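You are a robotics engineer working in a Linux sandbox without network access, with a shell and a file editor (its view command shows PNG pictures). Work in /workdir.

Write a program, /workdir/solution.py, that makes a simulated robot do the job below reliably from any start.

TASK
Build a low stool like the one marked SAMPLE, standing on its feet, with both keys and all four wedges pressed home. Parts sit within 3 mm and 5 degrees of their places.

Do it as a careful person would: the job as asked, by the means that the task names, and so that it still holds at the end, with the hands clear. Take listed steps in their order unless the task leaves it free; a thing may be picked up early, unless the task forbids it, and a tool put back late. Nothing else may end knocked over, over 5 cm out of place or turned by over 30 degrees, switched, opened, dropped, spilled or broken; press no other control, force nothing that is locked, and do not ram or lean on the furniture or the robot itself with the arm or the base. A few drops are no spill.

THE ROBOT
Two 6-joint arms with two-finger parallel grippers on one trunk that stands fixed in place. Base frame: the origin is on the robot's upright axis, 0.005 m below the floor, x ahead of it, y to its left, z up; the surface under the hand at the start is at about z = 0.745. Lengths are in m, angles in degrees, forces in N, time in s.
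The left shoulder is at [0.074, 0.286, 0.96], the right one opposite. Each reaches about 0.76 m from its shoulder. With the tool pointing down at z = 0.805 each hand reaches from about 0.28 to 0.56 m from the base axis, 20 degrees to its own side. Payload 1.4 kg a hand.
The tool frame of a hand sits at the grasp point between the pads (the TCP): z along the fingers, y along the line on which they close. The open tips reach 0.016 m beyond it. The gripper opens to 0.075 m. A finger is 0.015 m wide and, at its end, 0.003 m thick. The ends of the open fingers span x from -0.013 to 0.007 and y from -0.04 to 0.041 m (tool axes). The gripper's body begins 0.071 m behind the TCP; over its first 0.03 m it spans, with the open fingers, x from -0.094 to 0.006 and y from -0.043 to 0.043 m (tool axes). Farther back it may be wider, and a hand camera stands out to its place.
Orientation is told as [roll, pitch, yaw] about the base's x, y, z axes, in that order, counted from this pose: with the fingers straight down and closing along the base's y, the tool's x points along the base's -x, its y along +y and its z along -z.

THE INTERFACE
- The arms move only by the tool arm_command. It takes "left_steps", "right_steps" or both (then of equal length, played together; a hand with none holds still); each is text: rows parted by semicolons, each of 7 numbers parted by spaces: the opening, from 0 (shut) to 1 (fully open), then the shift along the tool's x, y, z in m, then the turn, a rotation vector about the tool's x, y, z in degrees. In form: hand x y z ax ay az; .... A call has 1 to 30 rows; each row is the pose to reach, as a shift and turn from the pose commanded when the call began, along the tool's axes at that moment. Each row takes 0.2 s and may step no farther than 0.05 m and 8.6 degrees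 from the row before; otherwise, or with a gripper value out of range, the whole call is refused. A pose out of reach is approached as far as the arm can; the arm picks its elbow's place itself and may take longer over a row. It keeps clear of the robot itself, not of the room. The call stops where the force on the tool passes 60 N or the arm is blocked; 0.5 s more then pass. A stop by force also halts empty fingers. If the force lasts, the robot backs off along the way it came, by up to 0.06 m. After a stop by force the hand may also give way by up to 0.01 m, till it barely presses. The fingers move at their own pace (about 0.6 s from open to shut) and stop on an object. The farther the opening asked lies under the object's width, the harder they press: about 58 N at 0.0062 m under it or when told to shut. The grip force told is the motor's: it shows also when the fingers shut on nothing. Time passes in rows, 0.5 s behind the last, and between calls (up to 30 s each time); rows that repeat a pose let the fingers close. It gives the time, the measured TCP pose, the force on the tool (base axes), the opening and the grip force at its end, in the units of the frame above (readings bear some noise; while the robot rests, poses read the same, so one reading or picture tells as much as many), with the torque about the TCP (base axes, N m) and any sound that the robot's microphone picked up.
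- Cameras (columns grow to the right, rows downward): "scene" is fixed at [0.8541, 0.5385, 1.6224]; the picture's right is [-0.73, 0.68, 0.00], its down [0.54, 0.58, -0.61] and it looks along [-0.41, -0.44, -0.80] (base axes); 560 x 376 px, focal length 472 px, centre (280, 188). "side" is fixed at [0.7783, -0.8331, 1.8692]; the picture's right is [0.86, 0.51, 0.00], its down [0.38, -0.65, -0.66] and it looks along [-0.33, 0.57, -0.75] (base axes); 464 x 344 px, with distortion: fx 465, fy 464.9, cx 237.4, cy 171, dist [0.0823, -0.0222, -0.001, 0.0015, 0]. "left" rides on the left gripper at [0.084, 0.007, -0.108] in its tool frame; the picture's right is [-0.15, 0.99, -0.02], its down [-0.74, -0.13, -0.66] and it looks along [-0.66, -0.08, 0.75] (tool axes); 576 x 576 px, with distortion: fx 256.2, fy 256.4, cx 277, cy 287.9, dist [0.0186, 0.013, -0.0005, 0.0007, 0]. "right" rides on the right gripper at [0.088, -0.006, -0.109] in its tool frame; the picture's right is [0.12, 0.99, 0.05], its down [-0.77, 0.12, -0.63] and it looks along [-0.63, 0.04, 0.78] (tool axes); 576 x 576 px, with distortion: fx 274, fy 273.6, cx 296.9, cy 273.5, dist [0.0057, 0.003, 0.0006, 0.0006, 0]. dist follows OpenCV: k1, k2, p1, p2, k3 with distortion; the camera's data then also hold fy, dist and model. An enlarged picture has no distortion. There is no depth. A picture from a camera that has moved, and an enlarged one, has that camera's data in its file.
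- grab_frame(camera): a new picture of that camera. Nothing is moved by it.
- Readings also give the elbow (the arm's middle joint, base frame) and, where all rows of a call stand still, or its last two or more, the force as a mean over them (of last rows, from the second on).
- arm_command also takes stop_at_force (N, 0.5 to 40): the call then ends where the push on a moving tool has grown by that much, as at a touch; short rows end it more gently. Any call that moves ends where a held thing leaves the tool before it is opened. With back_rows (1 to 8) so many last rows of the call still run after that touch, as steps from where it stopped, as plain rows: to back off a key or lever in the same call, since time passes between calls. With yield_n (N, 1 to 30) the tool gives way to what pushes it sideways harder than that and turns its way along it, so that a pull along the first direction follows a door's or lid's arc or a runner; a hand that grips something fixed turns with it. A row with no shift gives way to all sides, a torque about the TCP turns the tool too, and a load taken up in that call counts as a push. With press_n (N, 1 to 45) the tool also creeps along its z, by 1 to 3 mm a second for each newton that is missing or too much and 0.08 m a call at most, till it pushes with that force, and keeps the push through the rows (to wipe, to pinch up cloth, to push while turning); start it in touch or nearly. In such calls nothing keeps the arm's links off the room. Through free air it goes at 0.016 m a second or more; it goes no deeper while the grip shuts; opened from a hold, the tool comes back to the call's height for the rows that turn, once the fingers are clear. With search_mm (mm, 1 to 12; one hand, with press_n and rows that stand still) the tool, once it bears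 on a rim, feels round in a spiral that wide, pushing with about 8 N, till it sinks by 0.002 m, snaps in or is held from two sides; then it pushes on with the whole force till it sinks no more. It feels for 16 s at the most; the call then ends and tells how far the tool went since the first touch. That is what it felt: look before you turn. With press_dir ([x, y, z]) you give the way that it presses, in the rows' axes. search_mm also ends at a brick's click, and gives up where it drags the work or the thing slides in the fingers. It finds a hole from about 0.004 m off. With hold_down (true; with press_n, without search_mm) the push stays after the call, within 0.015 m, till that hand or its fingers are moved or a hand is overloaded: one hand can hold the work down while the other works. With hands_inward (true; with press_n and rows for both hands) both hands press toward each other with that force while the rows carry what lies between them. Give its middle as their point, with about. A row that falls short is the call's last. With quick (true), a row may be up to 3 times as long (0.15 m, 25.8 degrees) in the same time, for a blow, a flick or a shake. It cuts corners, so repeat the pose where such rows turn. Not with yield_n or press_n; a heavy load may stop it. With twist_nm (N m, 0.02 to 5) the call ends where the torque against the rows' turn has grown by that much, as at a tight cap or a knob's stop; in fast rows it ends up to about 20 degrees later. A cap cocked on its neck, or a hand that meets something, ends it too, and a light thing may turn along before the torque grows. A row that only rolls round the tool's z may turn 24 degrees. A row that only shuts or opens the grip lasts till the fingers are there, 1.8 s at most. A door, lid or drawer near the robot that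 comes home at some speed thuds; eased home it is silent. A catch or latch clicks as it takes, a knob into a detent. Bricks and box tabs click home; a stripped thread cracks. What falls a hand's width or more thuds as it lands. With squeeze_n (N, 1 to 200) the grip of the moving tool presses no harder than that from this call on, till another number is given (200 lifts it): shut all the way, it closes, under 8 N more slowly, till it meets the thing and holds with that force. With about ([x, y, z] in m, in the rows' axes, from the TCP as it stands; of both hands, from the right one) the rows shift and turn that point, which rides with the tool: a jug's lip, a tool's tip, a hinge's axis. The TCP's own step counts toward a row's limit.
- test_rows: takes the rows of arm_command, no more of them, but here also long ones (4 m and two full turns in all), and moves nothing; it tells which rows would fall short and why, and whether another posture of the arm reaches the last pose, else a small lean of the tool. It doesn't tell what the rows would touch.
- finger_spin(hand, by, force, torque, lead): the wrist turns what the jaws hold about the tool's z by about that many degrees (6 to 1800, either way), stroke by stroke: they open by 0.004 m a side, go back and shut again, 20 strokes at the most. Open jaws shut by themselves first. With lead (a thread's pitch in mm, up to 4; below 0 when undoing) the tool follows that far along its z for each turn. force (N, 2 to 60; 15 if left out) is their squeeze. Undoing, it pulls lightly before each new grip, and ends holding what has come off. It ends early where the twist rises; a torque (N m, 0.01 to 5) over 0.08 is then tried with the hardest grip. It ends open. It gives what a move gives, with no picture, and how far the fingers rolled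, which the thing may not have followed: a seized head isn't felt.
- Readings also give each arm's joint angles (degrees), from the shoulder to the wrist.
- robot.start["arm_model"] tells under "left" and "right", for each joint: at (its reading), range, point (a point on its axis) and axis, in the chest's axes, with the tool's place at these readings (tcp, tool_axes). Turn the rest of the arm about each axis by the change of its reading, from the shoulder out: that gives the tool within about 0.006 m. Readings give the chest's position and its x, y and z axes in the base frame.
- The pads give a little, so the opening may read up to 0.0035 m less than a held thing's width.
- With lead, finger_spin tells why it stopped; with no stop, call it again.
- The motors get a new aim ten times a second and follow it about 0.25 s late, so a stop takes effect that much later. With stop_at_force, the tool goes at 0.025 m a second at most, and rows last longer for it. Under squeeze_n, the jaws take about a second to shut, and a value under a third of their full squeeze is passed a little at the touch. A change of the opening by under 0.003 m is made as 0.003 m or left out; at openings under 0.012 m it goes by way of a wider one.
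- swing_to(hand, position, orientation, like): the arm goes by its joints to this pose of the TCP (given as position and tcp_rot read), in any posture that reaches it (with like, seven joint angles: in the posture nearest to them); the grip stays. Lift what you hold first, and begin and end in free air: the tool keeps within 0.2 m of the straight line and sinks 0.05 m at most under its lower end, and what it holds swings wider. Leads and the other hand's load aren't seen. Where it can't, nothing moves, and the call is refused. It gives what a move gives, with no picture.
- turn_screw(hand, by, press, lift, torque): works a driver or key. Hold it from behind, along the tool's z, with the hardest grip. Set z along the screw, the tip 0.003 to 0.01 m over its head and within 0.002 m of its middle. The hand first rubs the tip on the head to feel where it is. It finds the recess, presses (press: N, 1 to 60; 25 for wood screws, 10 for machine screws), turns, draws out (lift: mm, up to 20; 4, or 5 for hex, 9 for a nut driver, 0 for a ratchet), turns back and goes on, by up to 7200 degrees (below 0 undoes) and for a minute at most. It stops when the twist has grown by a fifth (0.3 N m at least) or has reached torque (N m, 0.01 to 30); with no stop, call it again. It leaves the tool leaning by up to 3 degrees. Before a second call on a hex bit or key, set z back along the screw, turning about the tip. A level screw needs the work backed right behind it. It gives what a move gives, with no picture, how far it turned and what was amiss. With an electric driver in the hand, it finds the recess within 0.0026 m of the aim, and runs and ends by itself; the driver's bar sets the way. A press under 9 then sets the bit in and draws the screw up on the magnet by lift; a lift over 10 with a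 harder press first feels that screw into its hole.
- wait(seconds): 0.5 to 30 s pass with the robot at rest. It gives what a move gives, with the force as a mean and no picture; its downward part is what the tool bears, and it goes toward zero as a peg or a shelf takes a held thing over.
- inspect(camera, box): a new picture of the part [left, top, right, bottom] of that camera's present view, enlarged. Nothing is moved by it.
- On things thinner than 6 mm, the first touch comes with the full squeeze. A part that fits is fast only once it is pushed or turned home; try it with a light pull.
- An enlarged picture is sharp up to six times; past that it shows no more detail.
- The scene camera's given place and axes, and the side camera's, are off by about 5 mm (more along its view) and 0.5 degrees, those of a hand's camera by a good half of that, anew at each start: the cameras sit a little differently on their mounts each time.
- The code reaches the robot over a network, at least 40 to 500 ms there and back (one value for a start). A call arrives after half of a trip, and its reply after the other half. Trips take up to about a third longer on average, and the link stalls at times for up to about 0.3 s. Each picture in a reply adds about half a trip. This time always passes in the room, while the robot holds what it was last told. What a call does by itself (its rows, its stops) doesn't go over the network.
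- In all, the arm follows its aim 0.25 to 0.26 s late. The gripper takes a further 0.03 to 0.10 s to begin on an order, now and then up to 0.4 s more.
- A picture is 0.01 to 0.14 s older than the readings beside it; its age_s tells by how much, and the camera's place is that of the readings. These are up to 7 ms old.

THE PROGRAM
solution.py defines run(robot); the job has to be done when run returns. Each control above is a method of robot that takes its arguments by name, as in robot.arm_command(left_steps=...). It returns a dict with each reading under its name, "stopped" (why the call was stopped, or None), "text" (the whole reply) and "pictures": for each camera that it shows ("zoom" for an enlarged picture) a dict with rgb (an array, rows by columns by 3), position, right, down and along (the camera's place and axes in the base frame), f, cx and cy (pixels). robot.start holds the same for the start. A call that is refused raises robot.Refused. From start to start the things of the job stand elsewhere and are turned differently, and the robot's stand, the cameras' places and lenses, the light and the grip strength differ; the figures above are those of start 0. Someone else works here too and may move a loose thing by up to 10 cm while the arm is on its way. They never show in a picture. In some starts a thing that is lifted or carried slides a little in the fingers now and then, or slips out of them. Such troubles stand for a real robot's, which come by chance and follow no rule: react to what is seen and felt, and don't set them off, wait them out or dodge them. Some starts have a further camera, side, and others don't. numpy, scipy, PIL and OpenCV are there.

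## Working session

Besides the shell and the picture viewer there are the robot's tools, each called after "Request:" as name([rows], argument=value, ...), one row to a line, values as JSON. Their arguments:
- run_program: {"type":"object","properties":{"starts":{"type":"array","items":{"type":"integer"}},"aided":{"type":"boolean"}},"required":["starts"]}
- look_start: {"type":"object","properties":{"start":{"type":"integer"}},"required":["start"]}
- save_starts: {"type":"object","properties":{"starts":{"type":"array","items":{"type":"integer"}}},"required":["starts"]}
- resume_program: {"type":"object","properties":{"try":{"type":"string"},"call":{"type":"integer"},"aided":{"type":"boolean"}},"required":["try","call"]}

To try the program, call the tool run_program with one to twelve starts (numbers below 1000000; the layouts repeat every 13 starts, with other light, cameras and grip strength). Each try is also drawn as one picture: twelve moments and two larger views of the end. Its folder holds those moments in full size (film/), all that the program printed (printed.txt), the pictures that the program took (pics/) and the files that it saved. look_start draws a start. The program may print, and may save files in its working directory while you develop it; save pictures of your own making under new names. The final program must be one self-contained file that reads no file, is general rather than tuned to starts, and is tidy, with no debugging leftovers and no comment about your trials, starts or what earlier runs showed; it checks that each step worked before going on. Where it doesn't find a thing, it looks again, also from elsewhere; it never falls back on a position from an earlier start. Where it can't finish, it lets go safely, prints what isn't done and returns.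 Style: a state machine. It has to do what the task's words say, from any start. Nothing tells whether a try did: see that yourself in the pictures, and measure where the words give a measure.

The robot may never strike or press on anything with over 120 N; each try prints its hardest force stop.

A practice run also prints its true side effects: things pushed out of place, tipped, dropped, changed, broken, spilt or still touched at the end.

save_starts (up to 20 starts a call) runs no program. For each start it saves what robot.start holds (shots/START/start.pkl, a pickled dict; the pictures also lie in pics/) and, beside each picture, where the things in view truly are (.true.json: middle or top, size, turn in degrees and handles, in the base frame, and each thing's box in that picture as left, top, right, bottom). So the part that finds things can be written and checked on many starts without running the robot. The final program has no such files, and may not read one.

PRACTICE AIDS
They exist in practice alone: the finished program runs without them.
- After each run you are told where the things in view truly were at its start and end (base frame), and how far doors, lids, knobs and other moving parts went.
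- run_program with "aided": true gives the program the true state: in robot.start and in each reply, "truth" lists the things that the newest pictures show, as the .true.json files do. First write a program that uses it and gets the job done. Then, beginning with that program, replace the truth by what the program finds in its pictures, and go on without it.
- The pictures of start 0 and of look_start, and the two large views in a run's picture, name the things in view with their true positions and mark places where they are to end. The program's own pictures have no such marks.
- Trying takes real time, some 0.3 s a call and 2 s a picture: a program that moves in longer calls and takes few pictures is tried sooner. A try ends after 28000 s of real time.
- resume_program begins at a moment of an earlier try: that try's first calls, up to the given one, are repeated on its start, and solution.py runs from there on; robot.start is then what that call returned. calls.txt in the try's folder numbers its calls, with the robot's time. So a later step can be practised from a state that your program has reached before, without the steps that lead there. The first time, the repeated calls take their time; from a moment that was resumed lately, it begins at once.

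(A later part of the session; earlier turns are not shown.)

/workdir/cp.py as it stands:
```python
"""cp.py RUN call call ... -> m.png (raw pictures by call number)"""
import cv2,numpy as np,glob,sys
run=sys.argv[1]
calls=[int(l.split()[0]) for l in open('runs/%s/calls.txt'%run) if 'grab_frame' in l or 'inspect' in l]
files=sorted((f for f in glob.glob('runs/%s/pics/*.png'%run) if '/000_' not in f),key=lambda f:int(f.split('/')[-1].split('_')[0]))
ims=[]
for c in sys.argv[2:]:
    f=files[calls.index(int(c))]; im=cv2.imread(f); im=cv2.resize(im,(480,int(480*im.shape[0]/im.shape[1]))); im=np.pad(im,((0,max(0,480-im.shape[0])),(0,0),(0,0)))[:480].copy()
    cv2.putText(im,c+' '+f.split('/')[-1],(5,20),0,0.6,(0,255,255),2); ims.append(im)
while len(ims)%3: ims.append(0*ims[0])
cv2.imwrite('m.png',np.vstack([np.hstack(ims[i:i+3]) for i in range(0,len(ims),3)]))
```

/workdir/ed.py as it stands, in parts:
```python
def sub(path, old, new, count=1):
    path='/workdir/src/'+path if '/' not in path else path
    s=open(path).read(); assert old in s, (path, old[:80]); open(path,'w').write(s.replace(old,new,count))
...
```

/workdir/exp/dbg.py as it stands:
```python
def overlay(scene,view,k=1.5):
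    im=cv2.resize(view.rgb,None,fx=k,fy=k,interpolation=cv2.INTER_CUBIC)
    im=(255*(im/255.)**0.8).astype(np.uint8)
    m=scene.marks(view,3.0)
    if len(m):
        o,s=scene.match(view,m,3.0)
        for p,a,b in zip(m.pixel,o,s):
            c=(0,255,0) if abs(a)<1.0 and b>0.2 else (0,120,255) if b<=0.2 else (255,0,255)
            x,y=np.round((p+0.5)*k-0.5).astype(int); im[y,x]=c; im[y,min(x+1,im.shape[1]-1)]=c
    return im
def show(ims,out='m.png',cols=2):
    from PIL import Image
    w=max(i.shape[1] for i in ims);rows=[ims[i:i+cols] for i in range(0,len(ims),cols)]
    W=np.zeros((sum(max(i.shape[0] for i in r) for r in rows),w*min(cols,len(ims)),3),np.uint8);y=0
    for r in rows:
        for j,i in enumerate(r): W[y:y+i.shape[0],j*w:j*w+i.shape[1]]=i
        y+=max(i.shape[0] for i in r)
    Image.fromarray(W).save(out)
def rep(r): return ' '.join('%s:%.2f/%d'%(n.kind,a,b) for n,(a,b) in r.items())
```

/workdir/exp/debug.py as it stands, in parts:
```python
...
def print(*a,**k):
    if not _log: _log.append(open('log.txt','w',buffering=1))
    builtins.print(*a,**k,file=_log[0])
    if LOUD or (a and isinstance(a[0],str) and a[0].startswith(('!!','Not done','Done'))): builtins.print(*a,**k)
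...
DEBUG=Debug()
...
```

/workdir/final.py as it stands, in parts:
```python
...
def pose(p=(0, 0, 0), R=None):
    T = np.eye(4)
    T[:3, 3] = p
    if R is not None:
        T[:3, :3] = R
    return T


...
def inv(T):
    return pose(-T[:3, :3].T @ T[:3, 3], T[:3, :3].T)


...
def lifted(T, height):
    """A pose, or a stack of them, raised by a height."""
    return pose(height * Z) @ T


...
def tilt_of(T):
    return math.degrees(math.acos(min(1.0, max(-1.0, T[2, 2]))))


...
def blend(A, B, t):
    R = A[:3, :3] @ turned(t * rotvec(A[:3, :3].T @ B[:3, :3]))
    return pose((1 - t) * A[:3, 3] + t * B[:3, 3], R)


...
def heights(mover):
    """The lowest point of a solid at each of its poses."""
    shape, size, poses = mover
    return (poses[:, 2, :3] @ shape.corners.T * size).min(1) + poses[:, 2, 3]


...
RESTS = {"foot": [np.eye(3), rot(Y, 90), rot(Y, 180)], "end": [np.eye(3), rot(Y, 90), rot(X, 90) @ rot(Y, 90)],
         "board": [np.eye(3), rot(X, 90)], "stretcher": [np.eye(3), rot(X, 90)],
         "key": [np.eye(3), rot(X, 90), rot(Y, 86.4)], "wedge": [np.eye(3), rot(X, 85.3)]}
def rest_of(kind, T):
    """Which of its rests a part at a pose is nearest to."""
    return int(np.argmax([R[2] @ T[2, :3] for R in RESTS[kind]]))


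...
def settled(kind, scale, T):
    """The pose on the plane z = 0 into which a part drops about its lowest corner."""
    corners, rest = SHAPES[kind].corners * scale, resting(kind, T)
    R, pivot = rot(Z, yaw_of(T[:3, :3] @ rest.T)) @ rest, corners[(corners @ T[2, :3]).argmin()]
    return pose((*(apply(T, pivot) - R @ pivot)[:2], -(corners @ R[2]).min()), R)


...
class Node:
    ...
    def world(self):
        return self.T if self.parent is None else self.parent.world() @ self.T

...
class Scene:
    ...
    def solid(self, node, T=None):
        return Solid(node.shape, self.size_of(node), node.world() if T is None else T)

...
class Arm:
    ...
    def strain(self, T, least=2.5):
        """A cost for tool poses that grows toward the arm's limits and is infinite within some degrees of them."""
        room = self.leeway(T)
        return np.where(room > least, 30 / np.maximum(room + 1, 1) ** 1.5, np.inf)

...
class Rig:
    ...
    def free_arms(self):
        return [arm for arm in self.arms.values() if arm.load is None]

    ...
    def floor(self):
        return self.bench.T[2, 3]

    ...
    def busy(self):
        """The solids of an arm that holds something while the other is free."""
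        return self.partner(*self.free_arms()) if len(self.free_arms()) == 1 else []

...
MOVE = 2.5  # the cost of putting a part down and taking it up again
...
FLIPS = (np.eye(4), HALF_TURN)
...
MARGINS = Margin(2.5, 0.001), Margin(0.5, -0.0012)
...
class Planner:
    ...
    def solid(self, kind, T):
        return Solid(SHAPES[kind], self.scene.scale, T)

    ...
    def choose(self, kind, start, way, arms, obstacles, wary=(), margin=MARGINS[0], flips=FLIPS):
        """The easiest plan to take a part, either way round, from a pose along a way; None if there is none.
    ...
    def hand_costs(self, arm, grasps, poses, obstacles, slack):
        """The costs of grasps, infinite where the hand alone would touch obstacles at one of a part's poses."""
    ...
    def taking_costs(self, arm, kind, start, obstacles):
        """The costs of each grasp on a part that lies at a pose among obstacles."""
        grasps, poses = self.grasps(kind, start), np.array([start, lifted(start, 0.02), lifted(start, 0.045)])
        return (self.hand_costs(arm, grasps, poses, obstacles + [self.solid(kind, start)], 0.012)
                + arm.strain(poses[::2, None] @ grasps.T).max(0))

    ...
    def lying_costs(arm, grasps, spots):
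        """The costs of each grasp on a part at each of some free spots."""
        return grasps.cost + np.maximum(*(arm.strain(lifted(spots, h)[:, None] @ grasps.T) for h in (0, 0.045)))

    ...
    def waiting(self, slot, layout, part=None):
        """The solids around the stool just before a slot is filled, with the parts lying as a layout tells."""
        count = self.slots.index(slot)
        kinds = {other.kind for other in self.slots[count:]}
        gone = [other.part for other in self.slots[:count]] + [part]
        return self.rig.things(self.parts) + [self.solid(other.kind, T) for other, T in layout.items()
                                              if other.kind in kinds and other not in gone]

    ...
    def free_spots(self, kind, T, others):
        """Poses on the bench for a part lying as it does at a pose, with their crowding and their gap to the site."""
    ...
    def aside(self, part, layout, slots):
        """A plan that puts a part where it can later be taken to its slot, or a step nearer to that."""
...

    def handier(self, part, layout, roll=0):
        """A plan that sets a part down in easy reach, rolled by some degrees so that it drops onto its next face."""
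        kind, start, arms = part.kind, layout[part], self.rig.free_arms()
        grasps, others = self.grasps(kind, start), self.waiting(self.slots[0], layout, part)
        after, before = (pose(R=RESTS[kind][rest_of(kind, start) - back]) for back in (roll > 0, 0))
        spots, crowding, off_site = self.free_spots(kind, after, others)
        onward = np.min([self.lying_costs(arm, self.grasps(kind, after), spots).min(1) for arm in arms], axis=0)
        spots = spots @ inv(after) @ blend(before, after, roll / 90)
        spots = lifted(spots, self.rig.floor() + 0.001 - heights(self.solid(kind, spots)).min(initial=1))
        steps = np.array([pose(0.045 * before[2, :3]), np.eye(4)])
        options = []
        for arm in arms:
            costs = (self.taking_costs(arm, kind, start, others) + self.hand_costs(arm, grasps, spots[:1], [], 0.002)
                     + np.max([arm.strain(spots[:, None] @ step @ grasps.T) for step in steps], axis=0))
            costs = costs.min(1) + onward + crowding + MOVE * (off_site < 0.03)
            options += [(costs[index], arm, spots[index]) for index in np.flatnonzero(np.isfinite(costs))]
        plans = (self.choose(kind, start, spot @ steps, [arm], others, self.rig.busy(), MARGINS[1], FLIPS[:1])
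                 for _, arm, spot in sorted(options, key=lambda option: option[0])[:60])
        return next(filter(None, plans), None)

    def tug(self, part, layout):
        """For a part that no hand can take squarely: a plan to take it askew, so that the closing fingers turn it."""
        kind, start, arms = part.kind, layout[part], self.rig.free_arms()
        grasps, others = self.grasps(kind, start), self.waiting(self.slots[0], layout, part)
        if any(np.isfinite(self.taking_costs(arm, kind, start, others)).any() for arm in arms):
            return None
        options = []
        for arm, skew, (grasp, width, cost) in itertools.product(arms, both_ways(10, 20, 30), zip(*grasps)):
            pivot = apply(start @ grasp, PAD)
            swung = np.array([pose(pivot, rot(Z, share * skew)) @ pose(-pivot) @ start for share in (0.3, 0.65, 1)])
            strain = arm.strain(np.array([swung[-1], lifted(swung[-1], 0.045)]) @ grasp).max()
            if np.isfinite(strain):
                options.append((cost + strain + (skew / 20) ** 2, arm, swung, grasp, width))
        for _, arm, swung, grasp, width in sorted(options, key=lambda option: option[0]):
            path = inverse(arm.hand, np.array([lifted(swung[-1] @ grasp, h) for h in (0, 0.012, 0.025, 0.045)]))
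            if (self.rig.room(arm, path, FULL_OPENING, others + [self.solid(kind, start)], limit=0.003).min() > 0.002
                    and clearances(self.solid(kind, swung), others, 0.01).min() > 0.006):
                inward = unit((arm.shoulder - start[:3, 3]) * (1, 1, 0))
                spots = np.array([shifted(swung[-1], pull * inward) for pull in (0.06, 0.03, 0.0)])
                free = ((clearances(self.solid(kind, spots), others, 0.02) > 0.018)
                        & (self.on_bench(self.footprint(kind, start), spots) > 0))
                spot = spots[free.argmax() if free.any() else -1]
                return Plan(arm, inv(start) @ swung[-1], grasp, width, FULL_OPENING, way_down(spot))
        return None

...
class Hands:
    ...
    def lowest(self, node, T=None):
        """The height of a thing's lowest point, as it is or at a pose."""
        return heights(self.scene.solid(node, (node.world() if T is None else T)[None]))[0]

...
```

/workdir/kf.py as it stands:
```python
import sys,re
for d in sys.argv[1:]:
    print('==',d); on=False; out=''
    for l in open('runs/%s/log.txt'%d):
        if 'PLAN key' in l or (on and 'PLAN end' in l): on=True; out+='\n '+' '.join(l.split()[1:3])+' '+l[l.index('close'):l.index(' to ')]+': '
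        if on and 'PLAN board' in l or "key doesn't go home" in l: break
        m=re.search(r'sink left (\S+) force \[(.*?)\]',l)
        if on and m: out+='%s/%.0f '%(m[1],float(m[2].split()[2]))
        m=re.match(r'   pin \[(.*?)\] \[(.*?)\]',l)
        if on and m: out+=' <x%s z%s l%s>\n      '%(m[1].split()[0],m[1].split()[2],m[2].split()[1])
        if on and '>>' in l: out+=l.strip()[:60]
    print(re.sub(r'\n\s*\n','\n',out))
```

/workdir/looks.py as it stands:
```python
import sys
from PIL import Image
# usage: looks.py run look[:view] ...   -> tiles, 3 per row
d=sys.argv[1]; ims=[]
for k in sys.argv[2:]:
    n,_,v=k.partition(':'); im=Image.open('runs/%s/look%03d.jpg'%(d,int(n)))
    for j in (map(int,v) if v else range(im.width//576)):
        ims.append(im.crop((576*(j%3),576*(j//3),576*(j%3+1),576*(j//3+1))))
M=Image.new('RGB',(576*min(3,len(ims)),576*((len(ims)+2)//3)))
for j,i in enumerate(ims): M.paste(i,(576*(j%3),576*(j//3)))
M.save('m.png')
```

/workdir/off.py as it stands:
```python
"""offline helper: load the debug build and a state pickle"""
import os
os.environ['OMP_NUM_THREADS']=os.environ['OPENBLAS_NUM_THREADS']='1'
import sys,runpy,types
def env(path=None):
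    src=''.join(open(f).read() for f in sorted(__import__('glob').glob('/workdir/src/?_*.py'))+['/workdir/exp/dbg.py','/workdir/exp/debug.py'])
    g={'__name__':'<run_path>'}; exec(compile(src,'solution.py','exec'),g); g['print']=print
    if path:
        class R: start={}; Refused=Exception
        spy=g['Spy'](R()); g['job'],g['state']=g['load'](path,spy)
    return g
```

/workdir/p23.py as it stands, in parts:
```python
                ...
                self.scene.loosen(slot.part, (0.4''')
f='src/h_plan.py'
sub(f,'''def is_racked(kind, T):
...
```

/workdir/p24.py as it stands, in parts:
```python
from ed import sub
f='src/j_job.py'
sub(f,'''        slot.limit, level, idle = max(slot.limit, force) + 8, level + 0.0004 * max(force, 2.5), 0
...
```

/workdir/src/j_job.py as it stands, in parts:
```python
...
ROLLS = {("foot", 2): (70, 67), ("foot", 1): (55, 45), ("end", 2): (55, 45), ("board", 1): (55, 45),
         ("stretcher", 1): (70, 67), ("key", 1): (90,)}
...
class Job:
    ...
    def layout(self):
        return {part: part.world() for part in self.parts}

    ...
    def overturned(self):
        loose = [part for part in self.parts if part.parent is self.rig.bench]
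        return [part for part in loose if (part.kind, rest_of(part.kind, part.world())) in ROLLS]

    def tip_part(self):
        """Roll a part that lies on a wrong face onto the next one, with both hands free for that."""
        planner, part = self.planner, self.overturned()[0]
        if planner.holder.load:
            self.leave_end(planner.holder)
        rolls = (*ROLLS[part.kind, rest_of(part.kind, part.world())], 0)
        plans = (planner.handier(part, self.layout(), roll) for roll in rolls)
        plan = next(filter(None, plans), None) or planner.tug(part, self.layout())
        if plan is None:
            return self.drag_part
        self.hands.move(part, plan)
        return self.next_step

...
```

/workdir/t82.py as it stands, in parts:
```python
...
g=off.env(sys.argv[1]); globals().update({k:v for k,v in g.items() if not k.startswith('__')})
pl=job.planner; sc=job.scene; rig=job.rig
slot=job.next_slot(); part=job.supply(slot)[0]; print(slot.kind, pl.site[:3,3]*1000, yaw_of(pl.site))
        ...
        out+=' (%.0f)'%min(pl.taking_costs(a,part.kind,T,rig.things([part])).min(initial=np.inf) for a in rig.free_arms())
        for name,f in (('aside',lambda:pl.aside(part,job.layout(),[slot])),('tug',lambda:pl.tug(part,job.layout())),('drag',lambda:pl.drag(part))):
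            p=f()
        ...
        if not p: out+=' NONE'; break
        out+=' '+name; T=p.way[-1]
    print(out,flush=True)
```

```bash
cd /workdir && grep -n "^STATE\|PLAN\|  look\|tip options\|!!" runs/086_start55/log.txt | sed -n '/found key moved 36/,/lost key \[526/p' | cut -c1-190 | tail -32; python3 kf.py 086_start55 | tr '\n' ' ' | sed 's/ \+/ /g; s/ key /\n key /g'
```

```text
41:STATE search call 448 real 541 cpu 15 scale 0.954 floor 735.1
42:  look 106 [453] csLR   l:chi0/0.2mm r:chi1/0.3mm   low: 
47:  look 107 [459] RLRcs   l:chi0/0.1mm r:chi4/0.6mm   low: 
48:  look 108 [466] LLRcs   l:chi6/1.7mm r:chi1/0.5mm   low: 
50:  look 109 [478] RLRcs   l:chi1/0.3mm r:chi1/0.3mm   low: 
52:  look 110 [478] RLRcs key 0.99/287 e[-0.8  0.6  1.1] z0.0 t90  l:chi0/0.0mm r:chi0/0.0mm   low: 
54:!! found key moved 4 turned 0 up [  0.3 100.    0.1] low 0 [478]
55:STATE next_step call 478 real 577 cpu 20 scale 0.954 floor 735.1
56:  look 111 [480] cs     low: 
57:STATE tip_part call 480 real 579 cpu 20 scale 0.954 floor 735.1
58:  tip options 0 []
59:  tip options 386 [5.2 5.2 5.3 5.4 5.4]
60: PLAN key right at [ 0.   4.8 54.4] close x tilt 74 to [ 418.6 -367.4  740.9] 102
61:  look 112 [482] R key 1.00/64 e[-1.   0.6  1. ] z0.0 t90  r:chi2/0.6mm   low: 
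62:  look 113 [484] R key 1.00/46 e[-1.   0.6  1. ] z0.0 t90  r:chi0/0.3mm   low: 
63:  look 114 [492] RLRcs key 1.00/252 e[-0.6  0.3  1.6] z44.0 t90  l:chi0/0.1mm r:chi4/1.2mm   low: 
64:  look 115 [496] RRs key 0.99/185 e[-1.   0.3  1.5] z38.0 t90  r:chi5/2.0mm   low: 
65:  look 116 [501] R key 1.00/44 e[-0.6  0.4  0.8] z0.0 t90  r:chi1/0.6mm   low: 
66:STATE next_step call 501 real 608 cpu 22 scale 0.954 floor 735.1
67:  look 117 [503] cs     low: 
68:STATE tip_part call 503 real 609 cpu 23 scale 0.954 floor 735.1
69:  tip options 0 []
70:  tip options 634 [4.9 4.9 4.9 5.  5. ]
71: PLAN key right at [ 0.   4.2 54.4] close x tilt 82 to [ 418.6 -367.4  740.8] 102
72:  look 118 [505] R key 1.00/43 e[-0.4  0.6  0.9] z0.0 t90  r:chi0/0.2mm   low: 
73:  look 119 [507] R key 1.00/48 e[-0.5  0.6  0.9] z0.0 t90  r:chi0/0.3mm   low: 
74:  look 120 [513] RRs key 1.00/189 e[-0.6  0.   1. ] z44.0 t90  r:chi1/0.5mm   low: 
75:  look 121 [517] RRs key 1.00/189 e[-0.6 -0.1  1.2] z42.0 t90  r:chi3/0.8mm   low: 
77:  look 122 [522] R key 0.23/32 e[  0.5   8.8 -43.1] z44.0 t90  r:chi0/0.4mm   low: 
79:!! [522] the key isn't where it should be ['tip_part', 'move', 'watch'] []
80:STATE recover call 522 real 636 cpu 25 scale 0.954 floor 735.1
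81:!! lost key [526]
== 086_start55
 key right close z tilt 16:
 key right close x tilt 74:
 key right close x tilt 82: >> [541] heard: thud
 key right close y tilt 56: 12.9/2 12.2/-2 4.2/2 6.6/-3 1.5/3 3.8/-3 -1.2/2 <x2. z5.3 l-1.4>
 key right close x tilt 8: 4.9/1 3.0/0 2.8/2 1.1/2 1.0/1 0.7/2 -0.4/2 <x-0.1 z4. l0.9> 0.0/2 <x-0.2 z4. l0.9> 0.9/2 <x-0. z3.8 l0.6> 1.5/3 <x0.1 z3.1 l0.3> 1.3/5 <x-0. z3.1 l0.5> 2.0/6 <x-0.1 z3.1 l0.6> 2.9/11 <x-0.2 z3. l0.8> 3.7/13 <x-0.4 z3. l1.2> end right close x tilt 8: <x0.5 z2.9 l-0.4>
 key right close x tilt 8: 2.6/1 1.8/-0 1.1/-0 0.2/3 <x0.3 z2.8 l-0.2> -0.3/2 <x-0.1 z1.7 l0.3> 0.2/1 <x-0. z1.7 l0.2> -0.3/2 <x0. z1.7 l0.2> -0.1/2 <x0.1 z1.6 l0.1> 0.1/2 <x0. z1. l0.1> -0.3/2 <x0.2 z0.6 l-0.1> -0.8/3 <x0.1 z-1.1 l-0.2> 
```

```bash
cd /workdir && awk '$1>=506 && $1<=542' runs/086_start55/readings.txt | sed 's/l p.*r p/r p/' | cut -c1-170; python3 cp.py 086_start55 515 516 522
```

```text
506 arm_command rows [('r', 5)] r p[ 473.6 -354.7  766.7] F[-0.6 -0.7  1.3] w35.8 g0
508 arm_command rows [('r', 5)] r p[ 472.6 -355.2  750.6] F[-1.2 -0.3  1.3] w35.8 g0
509 arm_command rows [('r', 6)] r p[ 472.7 -355.1  750.8] F[ 1.  -0.3  1.6] w15.6 g54
510 arm_command rows [('r', 6)] r p[ 472.4 -354.5  796.4] F[ 0.3 -0.6 -2. ] w15.8 g54
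514 arm_command rows [('r', 4)] r p[ 475.2 -359.1  792.7] F[0.2 0.5 1.3] w15.8 g54
518 arm_command rows [('r', 6)] r p[ 472.7 -356.6  756.4] F[ 0.1 -0.7  1.5] w15.8 g54
519 arm_command rows [('r', 4)] r p[ 472.6 -358.4  750.2] F[-4.9  0.8  6.2] w15.8 g54
520 arm_command rows [('r', 4)] r p[ 472.8 -358.1  751.1] F[-0.5  0.1  1.1] w29.8 g0
521 arm_command rows [('r', 6)] r p[ 471.4 -356.8  795.9] F[-0.1 -0.2 -1.7] w29.8 g0
523 arm_command rows [('l', 6)] l p[ 290.4  337.6 1016.5] F[-1.1  0.1 -1. ] w74.9 g0
524 arm_command rows [('l', 6)] l p[ 290.1  337.7 1016.2] F[0.2 0.4 0.8] w74.9 g0
525 arm_command rows [('r', 6)] r p[ 474.3 -358.1  797.7] F[-4.5  0.6  0.5] w29.8 g0
526 arm_command rows [('r', 6)] r p[ 475.9 -358.8  798.8] F[-2.4  0.1  0.7] w29.8 g0
529 arm_command rows [('r', 11)] r p[ 292.1 -338.1 1019.2] F[2.  0.7 1.5] w29.8 g0
534 arm_command rows [('r', 6)] r p[ 265.  -417.4 1017.1] F[-1.7  0.8 -1.4] w29.8 g0
535 arm_command rows [('l', 18)] l p[ 375.3 -153.6  955.6] F[-3.   2.7 -0.6] w74.9 g0
540 arm_command rows [('l', 18)] l p[ 289.9  340.4 1018.4] F[1.9 0.4 1.5] w74.9 g0
541 arm_command rows [('r', 7)] r p[ 389.8 -495.3  957.4] F[-2.1  3.  -1.5] w74.6 g0
```

View /workdir/m.png

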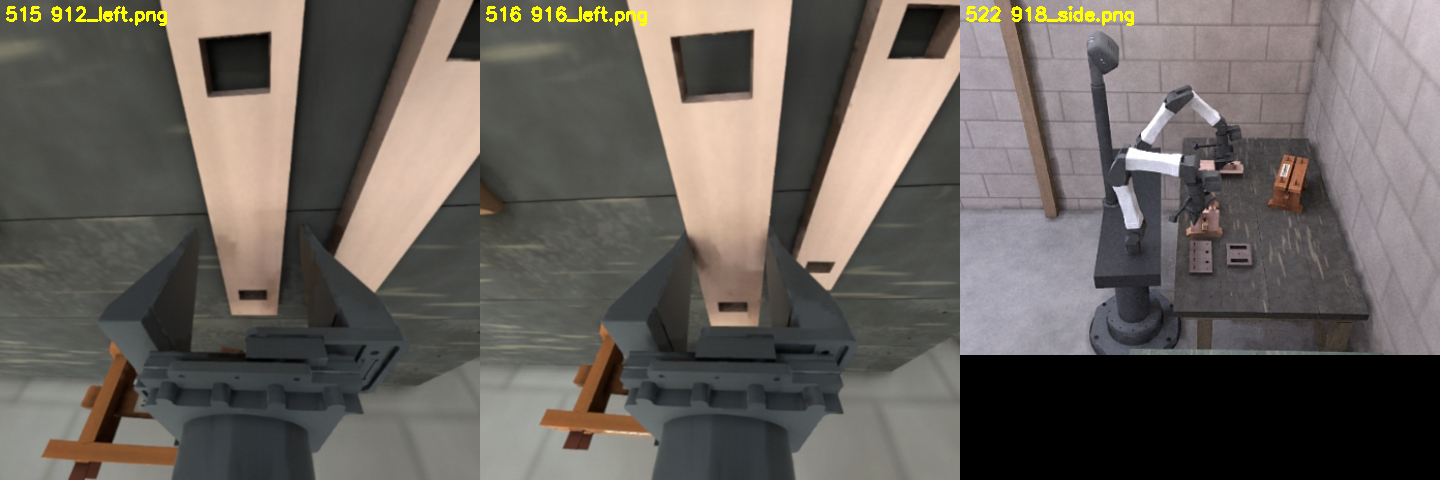

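```bash
cd /workdir && python3 looks.py 086_start55 121:0 121:2 122:0
```

```text
(no output)
```

View /workdir/m.png

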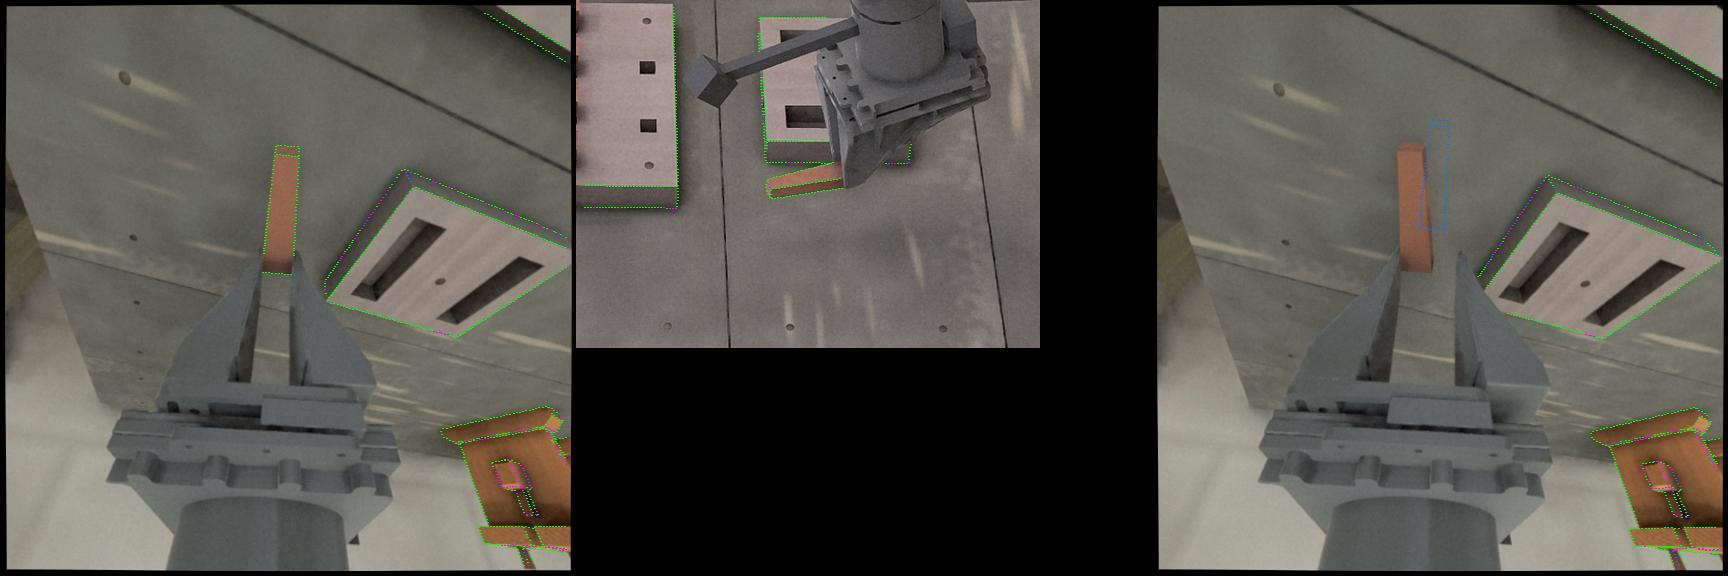

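```bash
cd /workdir && cat > t84.py <<'EOF'
import off,sys,time,numpy as np
g=off.env('runs/086_start55/state_501.pkl'); globals().update({k:v for k,v in g.items() if not k.startswith('__')})
self=job.planner; sc=job.scene; rig=job.rig
part=job.overturned()[0]; layout=job.layout(); roll=90
kind, start, arms = part.kind, layout[part], self.rig.free_arms()
grasps, others = self.grasps(kind, start), self.waiting(self.slots[0], layout, part)
after, before = (pose(R=RESTS[kind][rest_of(kind, start) - back]) for back in (roll > 0, 0))
spots, crowding, off_site = self.free_spots(kind, after, others)
print([int(np.sign(-T[2,0])*(180-tilt_of(T))) for T in grasps.T])
print('hand',self.hand_costs(arms[0], grasps, spots[:1], [], 0.002))
steps = np.array([pose(0.045 * before[2, :3]), np.eye(4)])
for arm in arms:
    print(arm.hand,'take',self.taking_costs(arm, kind, start, others))
    print('reach',np.isfinite(np.max([arm.strain(spots[:, None] @ step @ grasps.T) for step in steps], axis=0)).sum(0))
    s2=self.free_spots(kind,start,others)[0]; print('lying',np.isfinite(self.lying_costs(arm,grasps,s2)).sum(0))
EOF
python3 t84.py
```

```text
[-119, -104, -89, -81, -73, -65, -57, -49, -44, -128, 59, 74, 89, 97, 105, 113, 121, 130, 136, 51]
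hand [inf inf inf inf inf inf 2.  2.6 3.1 inf 1.9 inf inf inf inf inf inf inf inf 2.4]
left take [inf inf inf inf inf inf inf inf inf inf inf inf inf inf inf inf inf inf inf inf]
reach [  0   0   0   0   7 121 189 242 270   0 683 444 192  79  22   0   0   0   0 701]
lying [294 374 457 486 528 591 647 712 723 273 313 352 379 421 462 504 572 642 677 272]
right take [inf inf inf inf inf inf inf inf inf inf inf 3.5 1.2 1.2 1.4 1.7 2.1 2.7 3.2 inf]
reach [  0   0   0   3  12  76 152 173 185   0 629 434 191  54   6   0   0   0   0 620]
lying [139 149 186 218 296 391 498 576 612 130 154 153 161 171 203 263 346 453 523 150]
```

```bash
cd /workdir && cat > p25.py <<'EOF'
from ed import sub
f='src/h_plan.py'
s=open(f).read()
i=s.index('    def handier('); j=s.index('    def tug(')
s=s[:i]+'''    def rolled_ways(self, kind, start, others, roll):
        """Ways that set a part down rolled by some degrees toward its next face, and each arm's costs for each grasp."""
        grasps, arms = self.grasps(kind, start), self.rig.free_arms()
        after, before = (pose(R=RESTS[kind][rest_of(kind, start) - back]) for back in (roll > 0, 0))
        spots, crowding, off_site = self.free_spots(kind, after, others)
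        onward = np.min([self.lying_costs(arm, self.grasps(kind, after), spots).min(1) for arm in arms], axis=0)
        spots = spots @ inv(after) @ blend(before, after, roll / 90)
        spots = lifted(spots, self.rig.floor() + 0.001 - heights(self.solid(kind, spots)).min(initial=1))
        ways = spots[:, None] @ np.array([pose(0.045 * before[2, :3]), np.eye(4)])
        return ways, {arm: (onward + crowding + MOVE * (off_site < 0.03))[:, None]
                      + self.hand_costs(arm, grasps, spots[:1], [], 0.002)
                      + arm.strain(ways[:, :, None] @ grasps.T).max(1) for arm in arms}

    def tipping(self, part, layout, rolls):
        """A plan that rolls a part by one of some angles; failing that, one that lays it where it can be rolled."""
        kind, start, others = part.kind, layout[part], self.waiting(self.slots[0], layout, part)
        rolling, later = {}, 0.0
        for roll in (*rolls, 0):
            ways, placing = self.rolled_ways(kind, start, others, roll)
            if roll:
                rolling = {arm: costs.min(0) for arm, costs in placing.items()}
            else:
                later = np.min([(placing[arm] + rolling[arm]).min(1, initial=40) for arm in placing], axis=0)
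            options = []
            for arm in placing:
                costs = (self.taking_costs(arm, kind, start, others) + placing[arm]).min(1) + later
                options += [(cost, arm, way) for cost, way in zip(costs, ways) if np.isfinite(cost)]
            if DEBUG: print('  tip options',roll,len(options),np.sort([o[0] for o in options])[:5])
            for _, arm, way in sorted(options, key=lambda option: option[0])[:60]:
                plan = self.choose(kind, start, way, [arm], others, self.rig.busy(), MARGINS[1], FLIPS[:1])
                if plan:
                    return plan
        return None

'''+s[j:]
open(f,'w').write(s)
f='src/j_job.py'
sub(f,'''        rolls = (*ROLLS[part.kind, rest_of(part.kind, part.world())], 0)
        plans = (planner.handier(part, self.layout(), roll) for roll in rolls)
        plan = next(filter(None, plans), None) or planner.tug(part, self.layout())
''','''        rolls = ROLLS[part.kind, rest_of(part.kind, part.world())]
        plan = planner.tipping(part, self.layout(), rolls) or planner.tug(part, self.layout())
''')
f='t82.py'
sub(f,"('aside',lambda:pl.aside(part,job.layout(),[slot]))","('tip',lambda:pl.tipping(part,job.layout(),ROLLS[part.kind,rest_of(part.kind,T)])) if job.overturned() else ('aside',lambda:pl.aside(part,job.layout(),[slot]))")
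sub(f,"T=p.way[-1]","T=lifted(settled(part.kind,sc.scale,lifted(p.way[-1],-job.hands.lowest(part,p.way[-1]))),rig.floor()); out+=str(rest_of(part.kind,T))")
sub(f,"pl=job.planner;","g['print']=lambda *a,**k:0; pl=job.planner;")
EOF
PYTHONPATH=$PYTHONPATH:. python3 p25.py; ./mkfinal.sh;  awk 'length>120' final.py; for r in 52 54; do s=$(grep -B2 "PLAN key" runs/059_start$r/log.txt | grep "STATE fetch" | sed -n 1p | awk '{print $4-2}'); timeout 550 python3 t82.py runs/059_start$r/state_$s.pkl 1 8 > o$r.txt & done; wait; cat o52.txt o54.txt
```

```text
3350 final.py
        """Ways that set a part down rolled by some degrees toward its next face, and each arm's costs for each grasp."""
key [366.6 -90.  746.9] -89.86979329433272
  46  135 rest 2: (1) aside direct
  -7   15 rest 2: (inf) drag (inf) drag (0) aside direct
  60  -51 rest 2: (inf) drag (0) aside direct
 157   12 rest 2: (inf) drag (0) aside direct
-136  141 rest 1: (2) drag (1) drag (1) drag (1) drag (1) drag (1) drag
-188   42 rest 1: (1) drag (1) drag (1) drag (1) drag (1) drag (1) drag
  46   76 rest 2: (1) aside direct
 206   55 rest 2: (0) aside direct
key [440.8  61.1 736.4] -79.6957121469775
  46  135 rest 2: (2) aside direct
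  -7   15 rest 2: (inf) NONE
-136  141 rest 1: (2) drag (2) drag (2) drag (1) drag (1) drag (1) drag
-188   42 rest 1: (1) drag (1) drag (1) drag (1) drag (1) drag (1) drag
  46   76 rest 2: (inf) drag (2) aside direct
-142   -5 rest 2: (inf) tug (0) aside direct
 -25  -55 rest 1: (inf) drag (2) drag (3) drag (2) drag (3) drag (2) drag
 -22   68 rest 1: (inf) drag (2) drag (2) drag (2) drag (2) drag (1) dragTraceback (most recent call last):
  File "/workdir/p25.py", line 49, in <module>
    sub(f,"('aside',lambda:pl.aside(part,job.layout(),[slot]))","('tip',lambda:pl.tipping(part,job.layout(),ROLLS[part.kind,rest_of(part.kind,T)])) if job.overturned() else ('aside',lambda:pl.aside(part,job.layout(),[slot]))")
    ~~~^^^^^^^^^^^^^^^^^^^^^^^^^^^^^^^^^^^^^^^^^^^^^^^^^^^^^^^^^^^^^^^^^^^^^^^^^^^^^^^^^^^^^^^^^^^^^^^^^^^^^^^^^^^^^^^^^^^^^^^^^^^^^^^^^^^^^^^^^^^^^^^^^^^^^^^^^^^^^^^^^^^^^^^^^^^^^^^^^^^^^^^^^^^^^^^^^^^^^^^^^^^^^^^^^^^^^^^^^^^
  File "/workdir/ed.py", line 3, in sub
    s=open(path).read(); assert old in s, (path, old[:80]); open(path,'w').write(s.replace(old,new,count))
      ~~~~^^^^^^
FileNotFoundError: [Errno 2] No such file or directory: '/workdir/src/t82.py'
```

```bash
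cd /workdir && ls && cat mkd.sh mkfinal.sh && wc -l src/*
```

```text
D.json
__pycache__
a.pkl
a.txt
all_scene.png
b.pkl
b.txt
c.pkl
cases.txt
cp.py
e1.py
e10.py
e11.py
e12.py
e13.py
e14.py
e15.py
e16.py
e17.py
e18.py
e2.py
e3.py
e4.py
e5.py
e6.py
e7.py
e8.py
e9.py
ed.py
errs.py
exp
fin.py
final.py
fitdims.py
k0.py
kf.py
lint.py
looks.py
m.png
m2.png
mk.sh
mkd.sh
mkfinal.sh
mkx.sh
mont.py
o1.txt
o2.txt
o52.txt
o54.txt
off.py
p1.py
p10.py
p11.py
p12.py
p13.py
p14.py
p2.py
p20.py
p21.py
p22.py
p23.py
p24.py
p25.py
p3.py
p4.py
p5.py
p6.py
p7.py
p8.py
p9.py
patch.py
pics
replay.py
runs
shots
solution.py
src
src_v1
src_v10
src_v2
src_v3
src_v4
src_v5
src_v6
src_v7
src_v8
src_v9
start0
t1.py
t10.py
t11.py
t12.py
t13.py
t14.py
t15.py
t16.py
t17.py
t18.py
t2.py
t20.py
t21.py
t22.py
t23.py
t24.py
t25.py
t26.py
t27.py
t28.py
t3.py
t30.py
t31.py
t4.py
t40.py
t41.py
t42.py
t43.py
t44.py
t5.py
t50.py
t51.py
t52.py
t53.py
t6.py
t60.py
t61.py
t62.py
t63.py
t64.py
t65.py
t66.py
t67.py
t7.py
t70.py
t71.py
t8.py
t80.py
t81.py
t82.py
t83.py
t84.py
t9.py
tr.py
which.txt
wrap.txt
#!/bin/bash
# debug build; optional arg: state pickles (space separated) to resume from
cd /workdir; cat src/?_*.py exp/dbg.py exp/debug.py > solution.py
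if [ -n "$1" ]; then echo "RESUME='$(realpath $1 | tr '\n' ' ')'" >> solution.py; fi
shift; for f in "$@"; do cat $f >> solution.py; done
python3 -m py_compile solution.py
#!/bin/bash
cd /workdir; cat src/?_*.py | grep -v '^\s*if DEBUG' > final.py
python3 -m py_compile final.py && python3 lint.py final.py; grep -n DEBUG final.py; wc -l final.py
[ "$1" = use ] && cp final.py solution.py
true
   115 src/a_base.py
   122 src/b_shape.py
   116 src/c_parts.py
   449 src/d_vision.py
   266 src/e_arm.py
   331 src/f_rig.py
   276 src/g_find.py
   599 src/h_plan.py
   294 src/i_skill.py
   825 src/j_job.py
  3393 total
```

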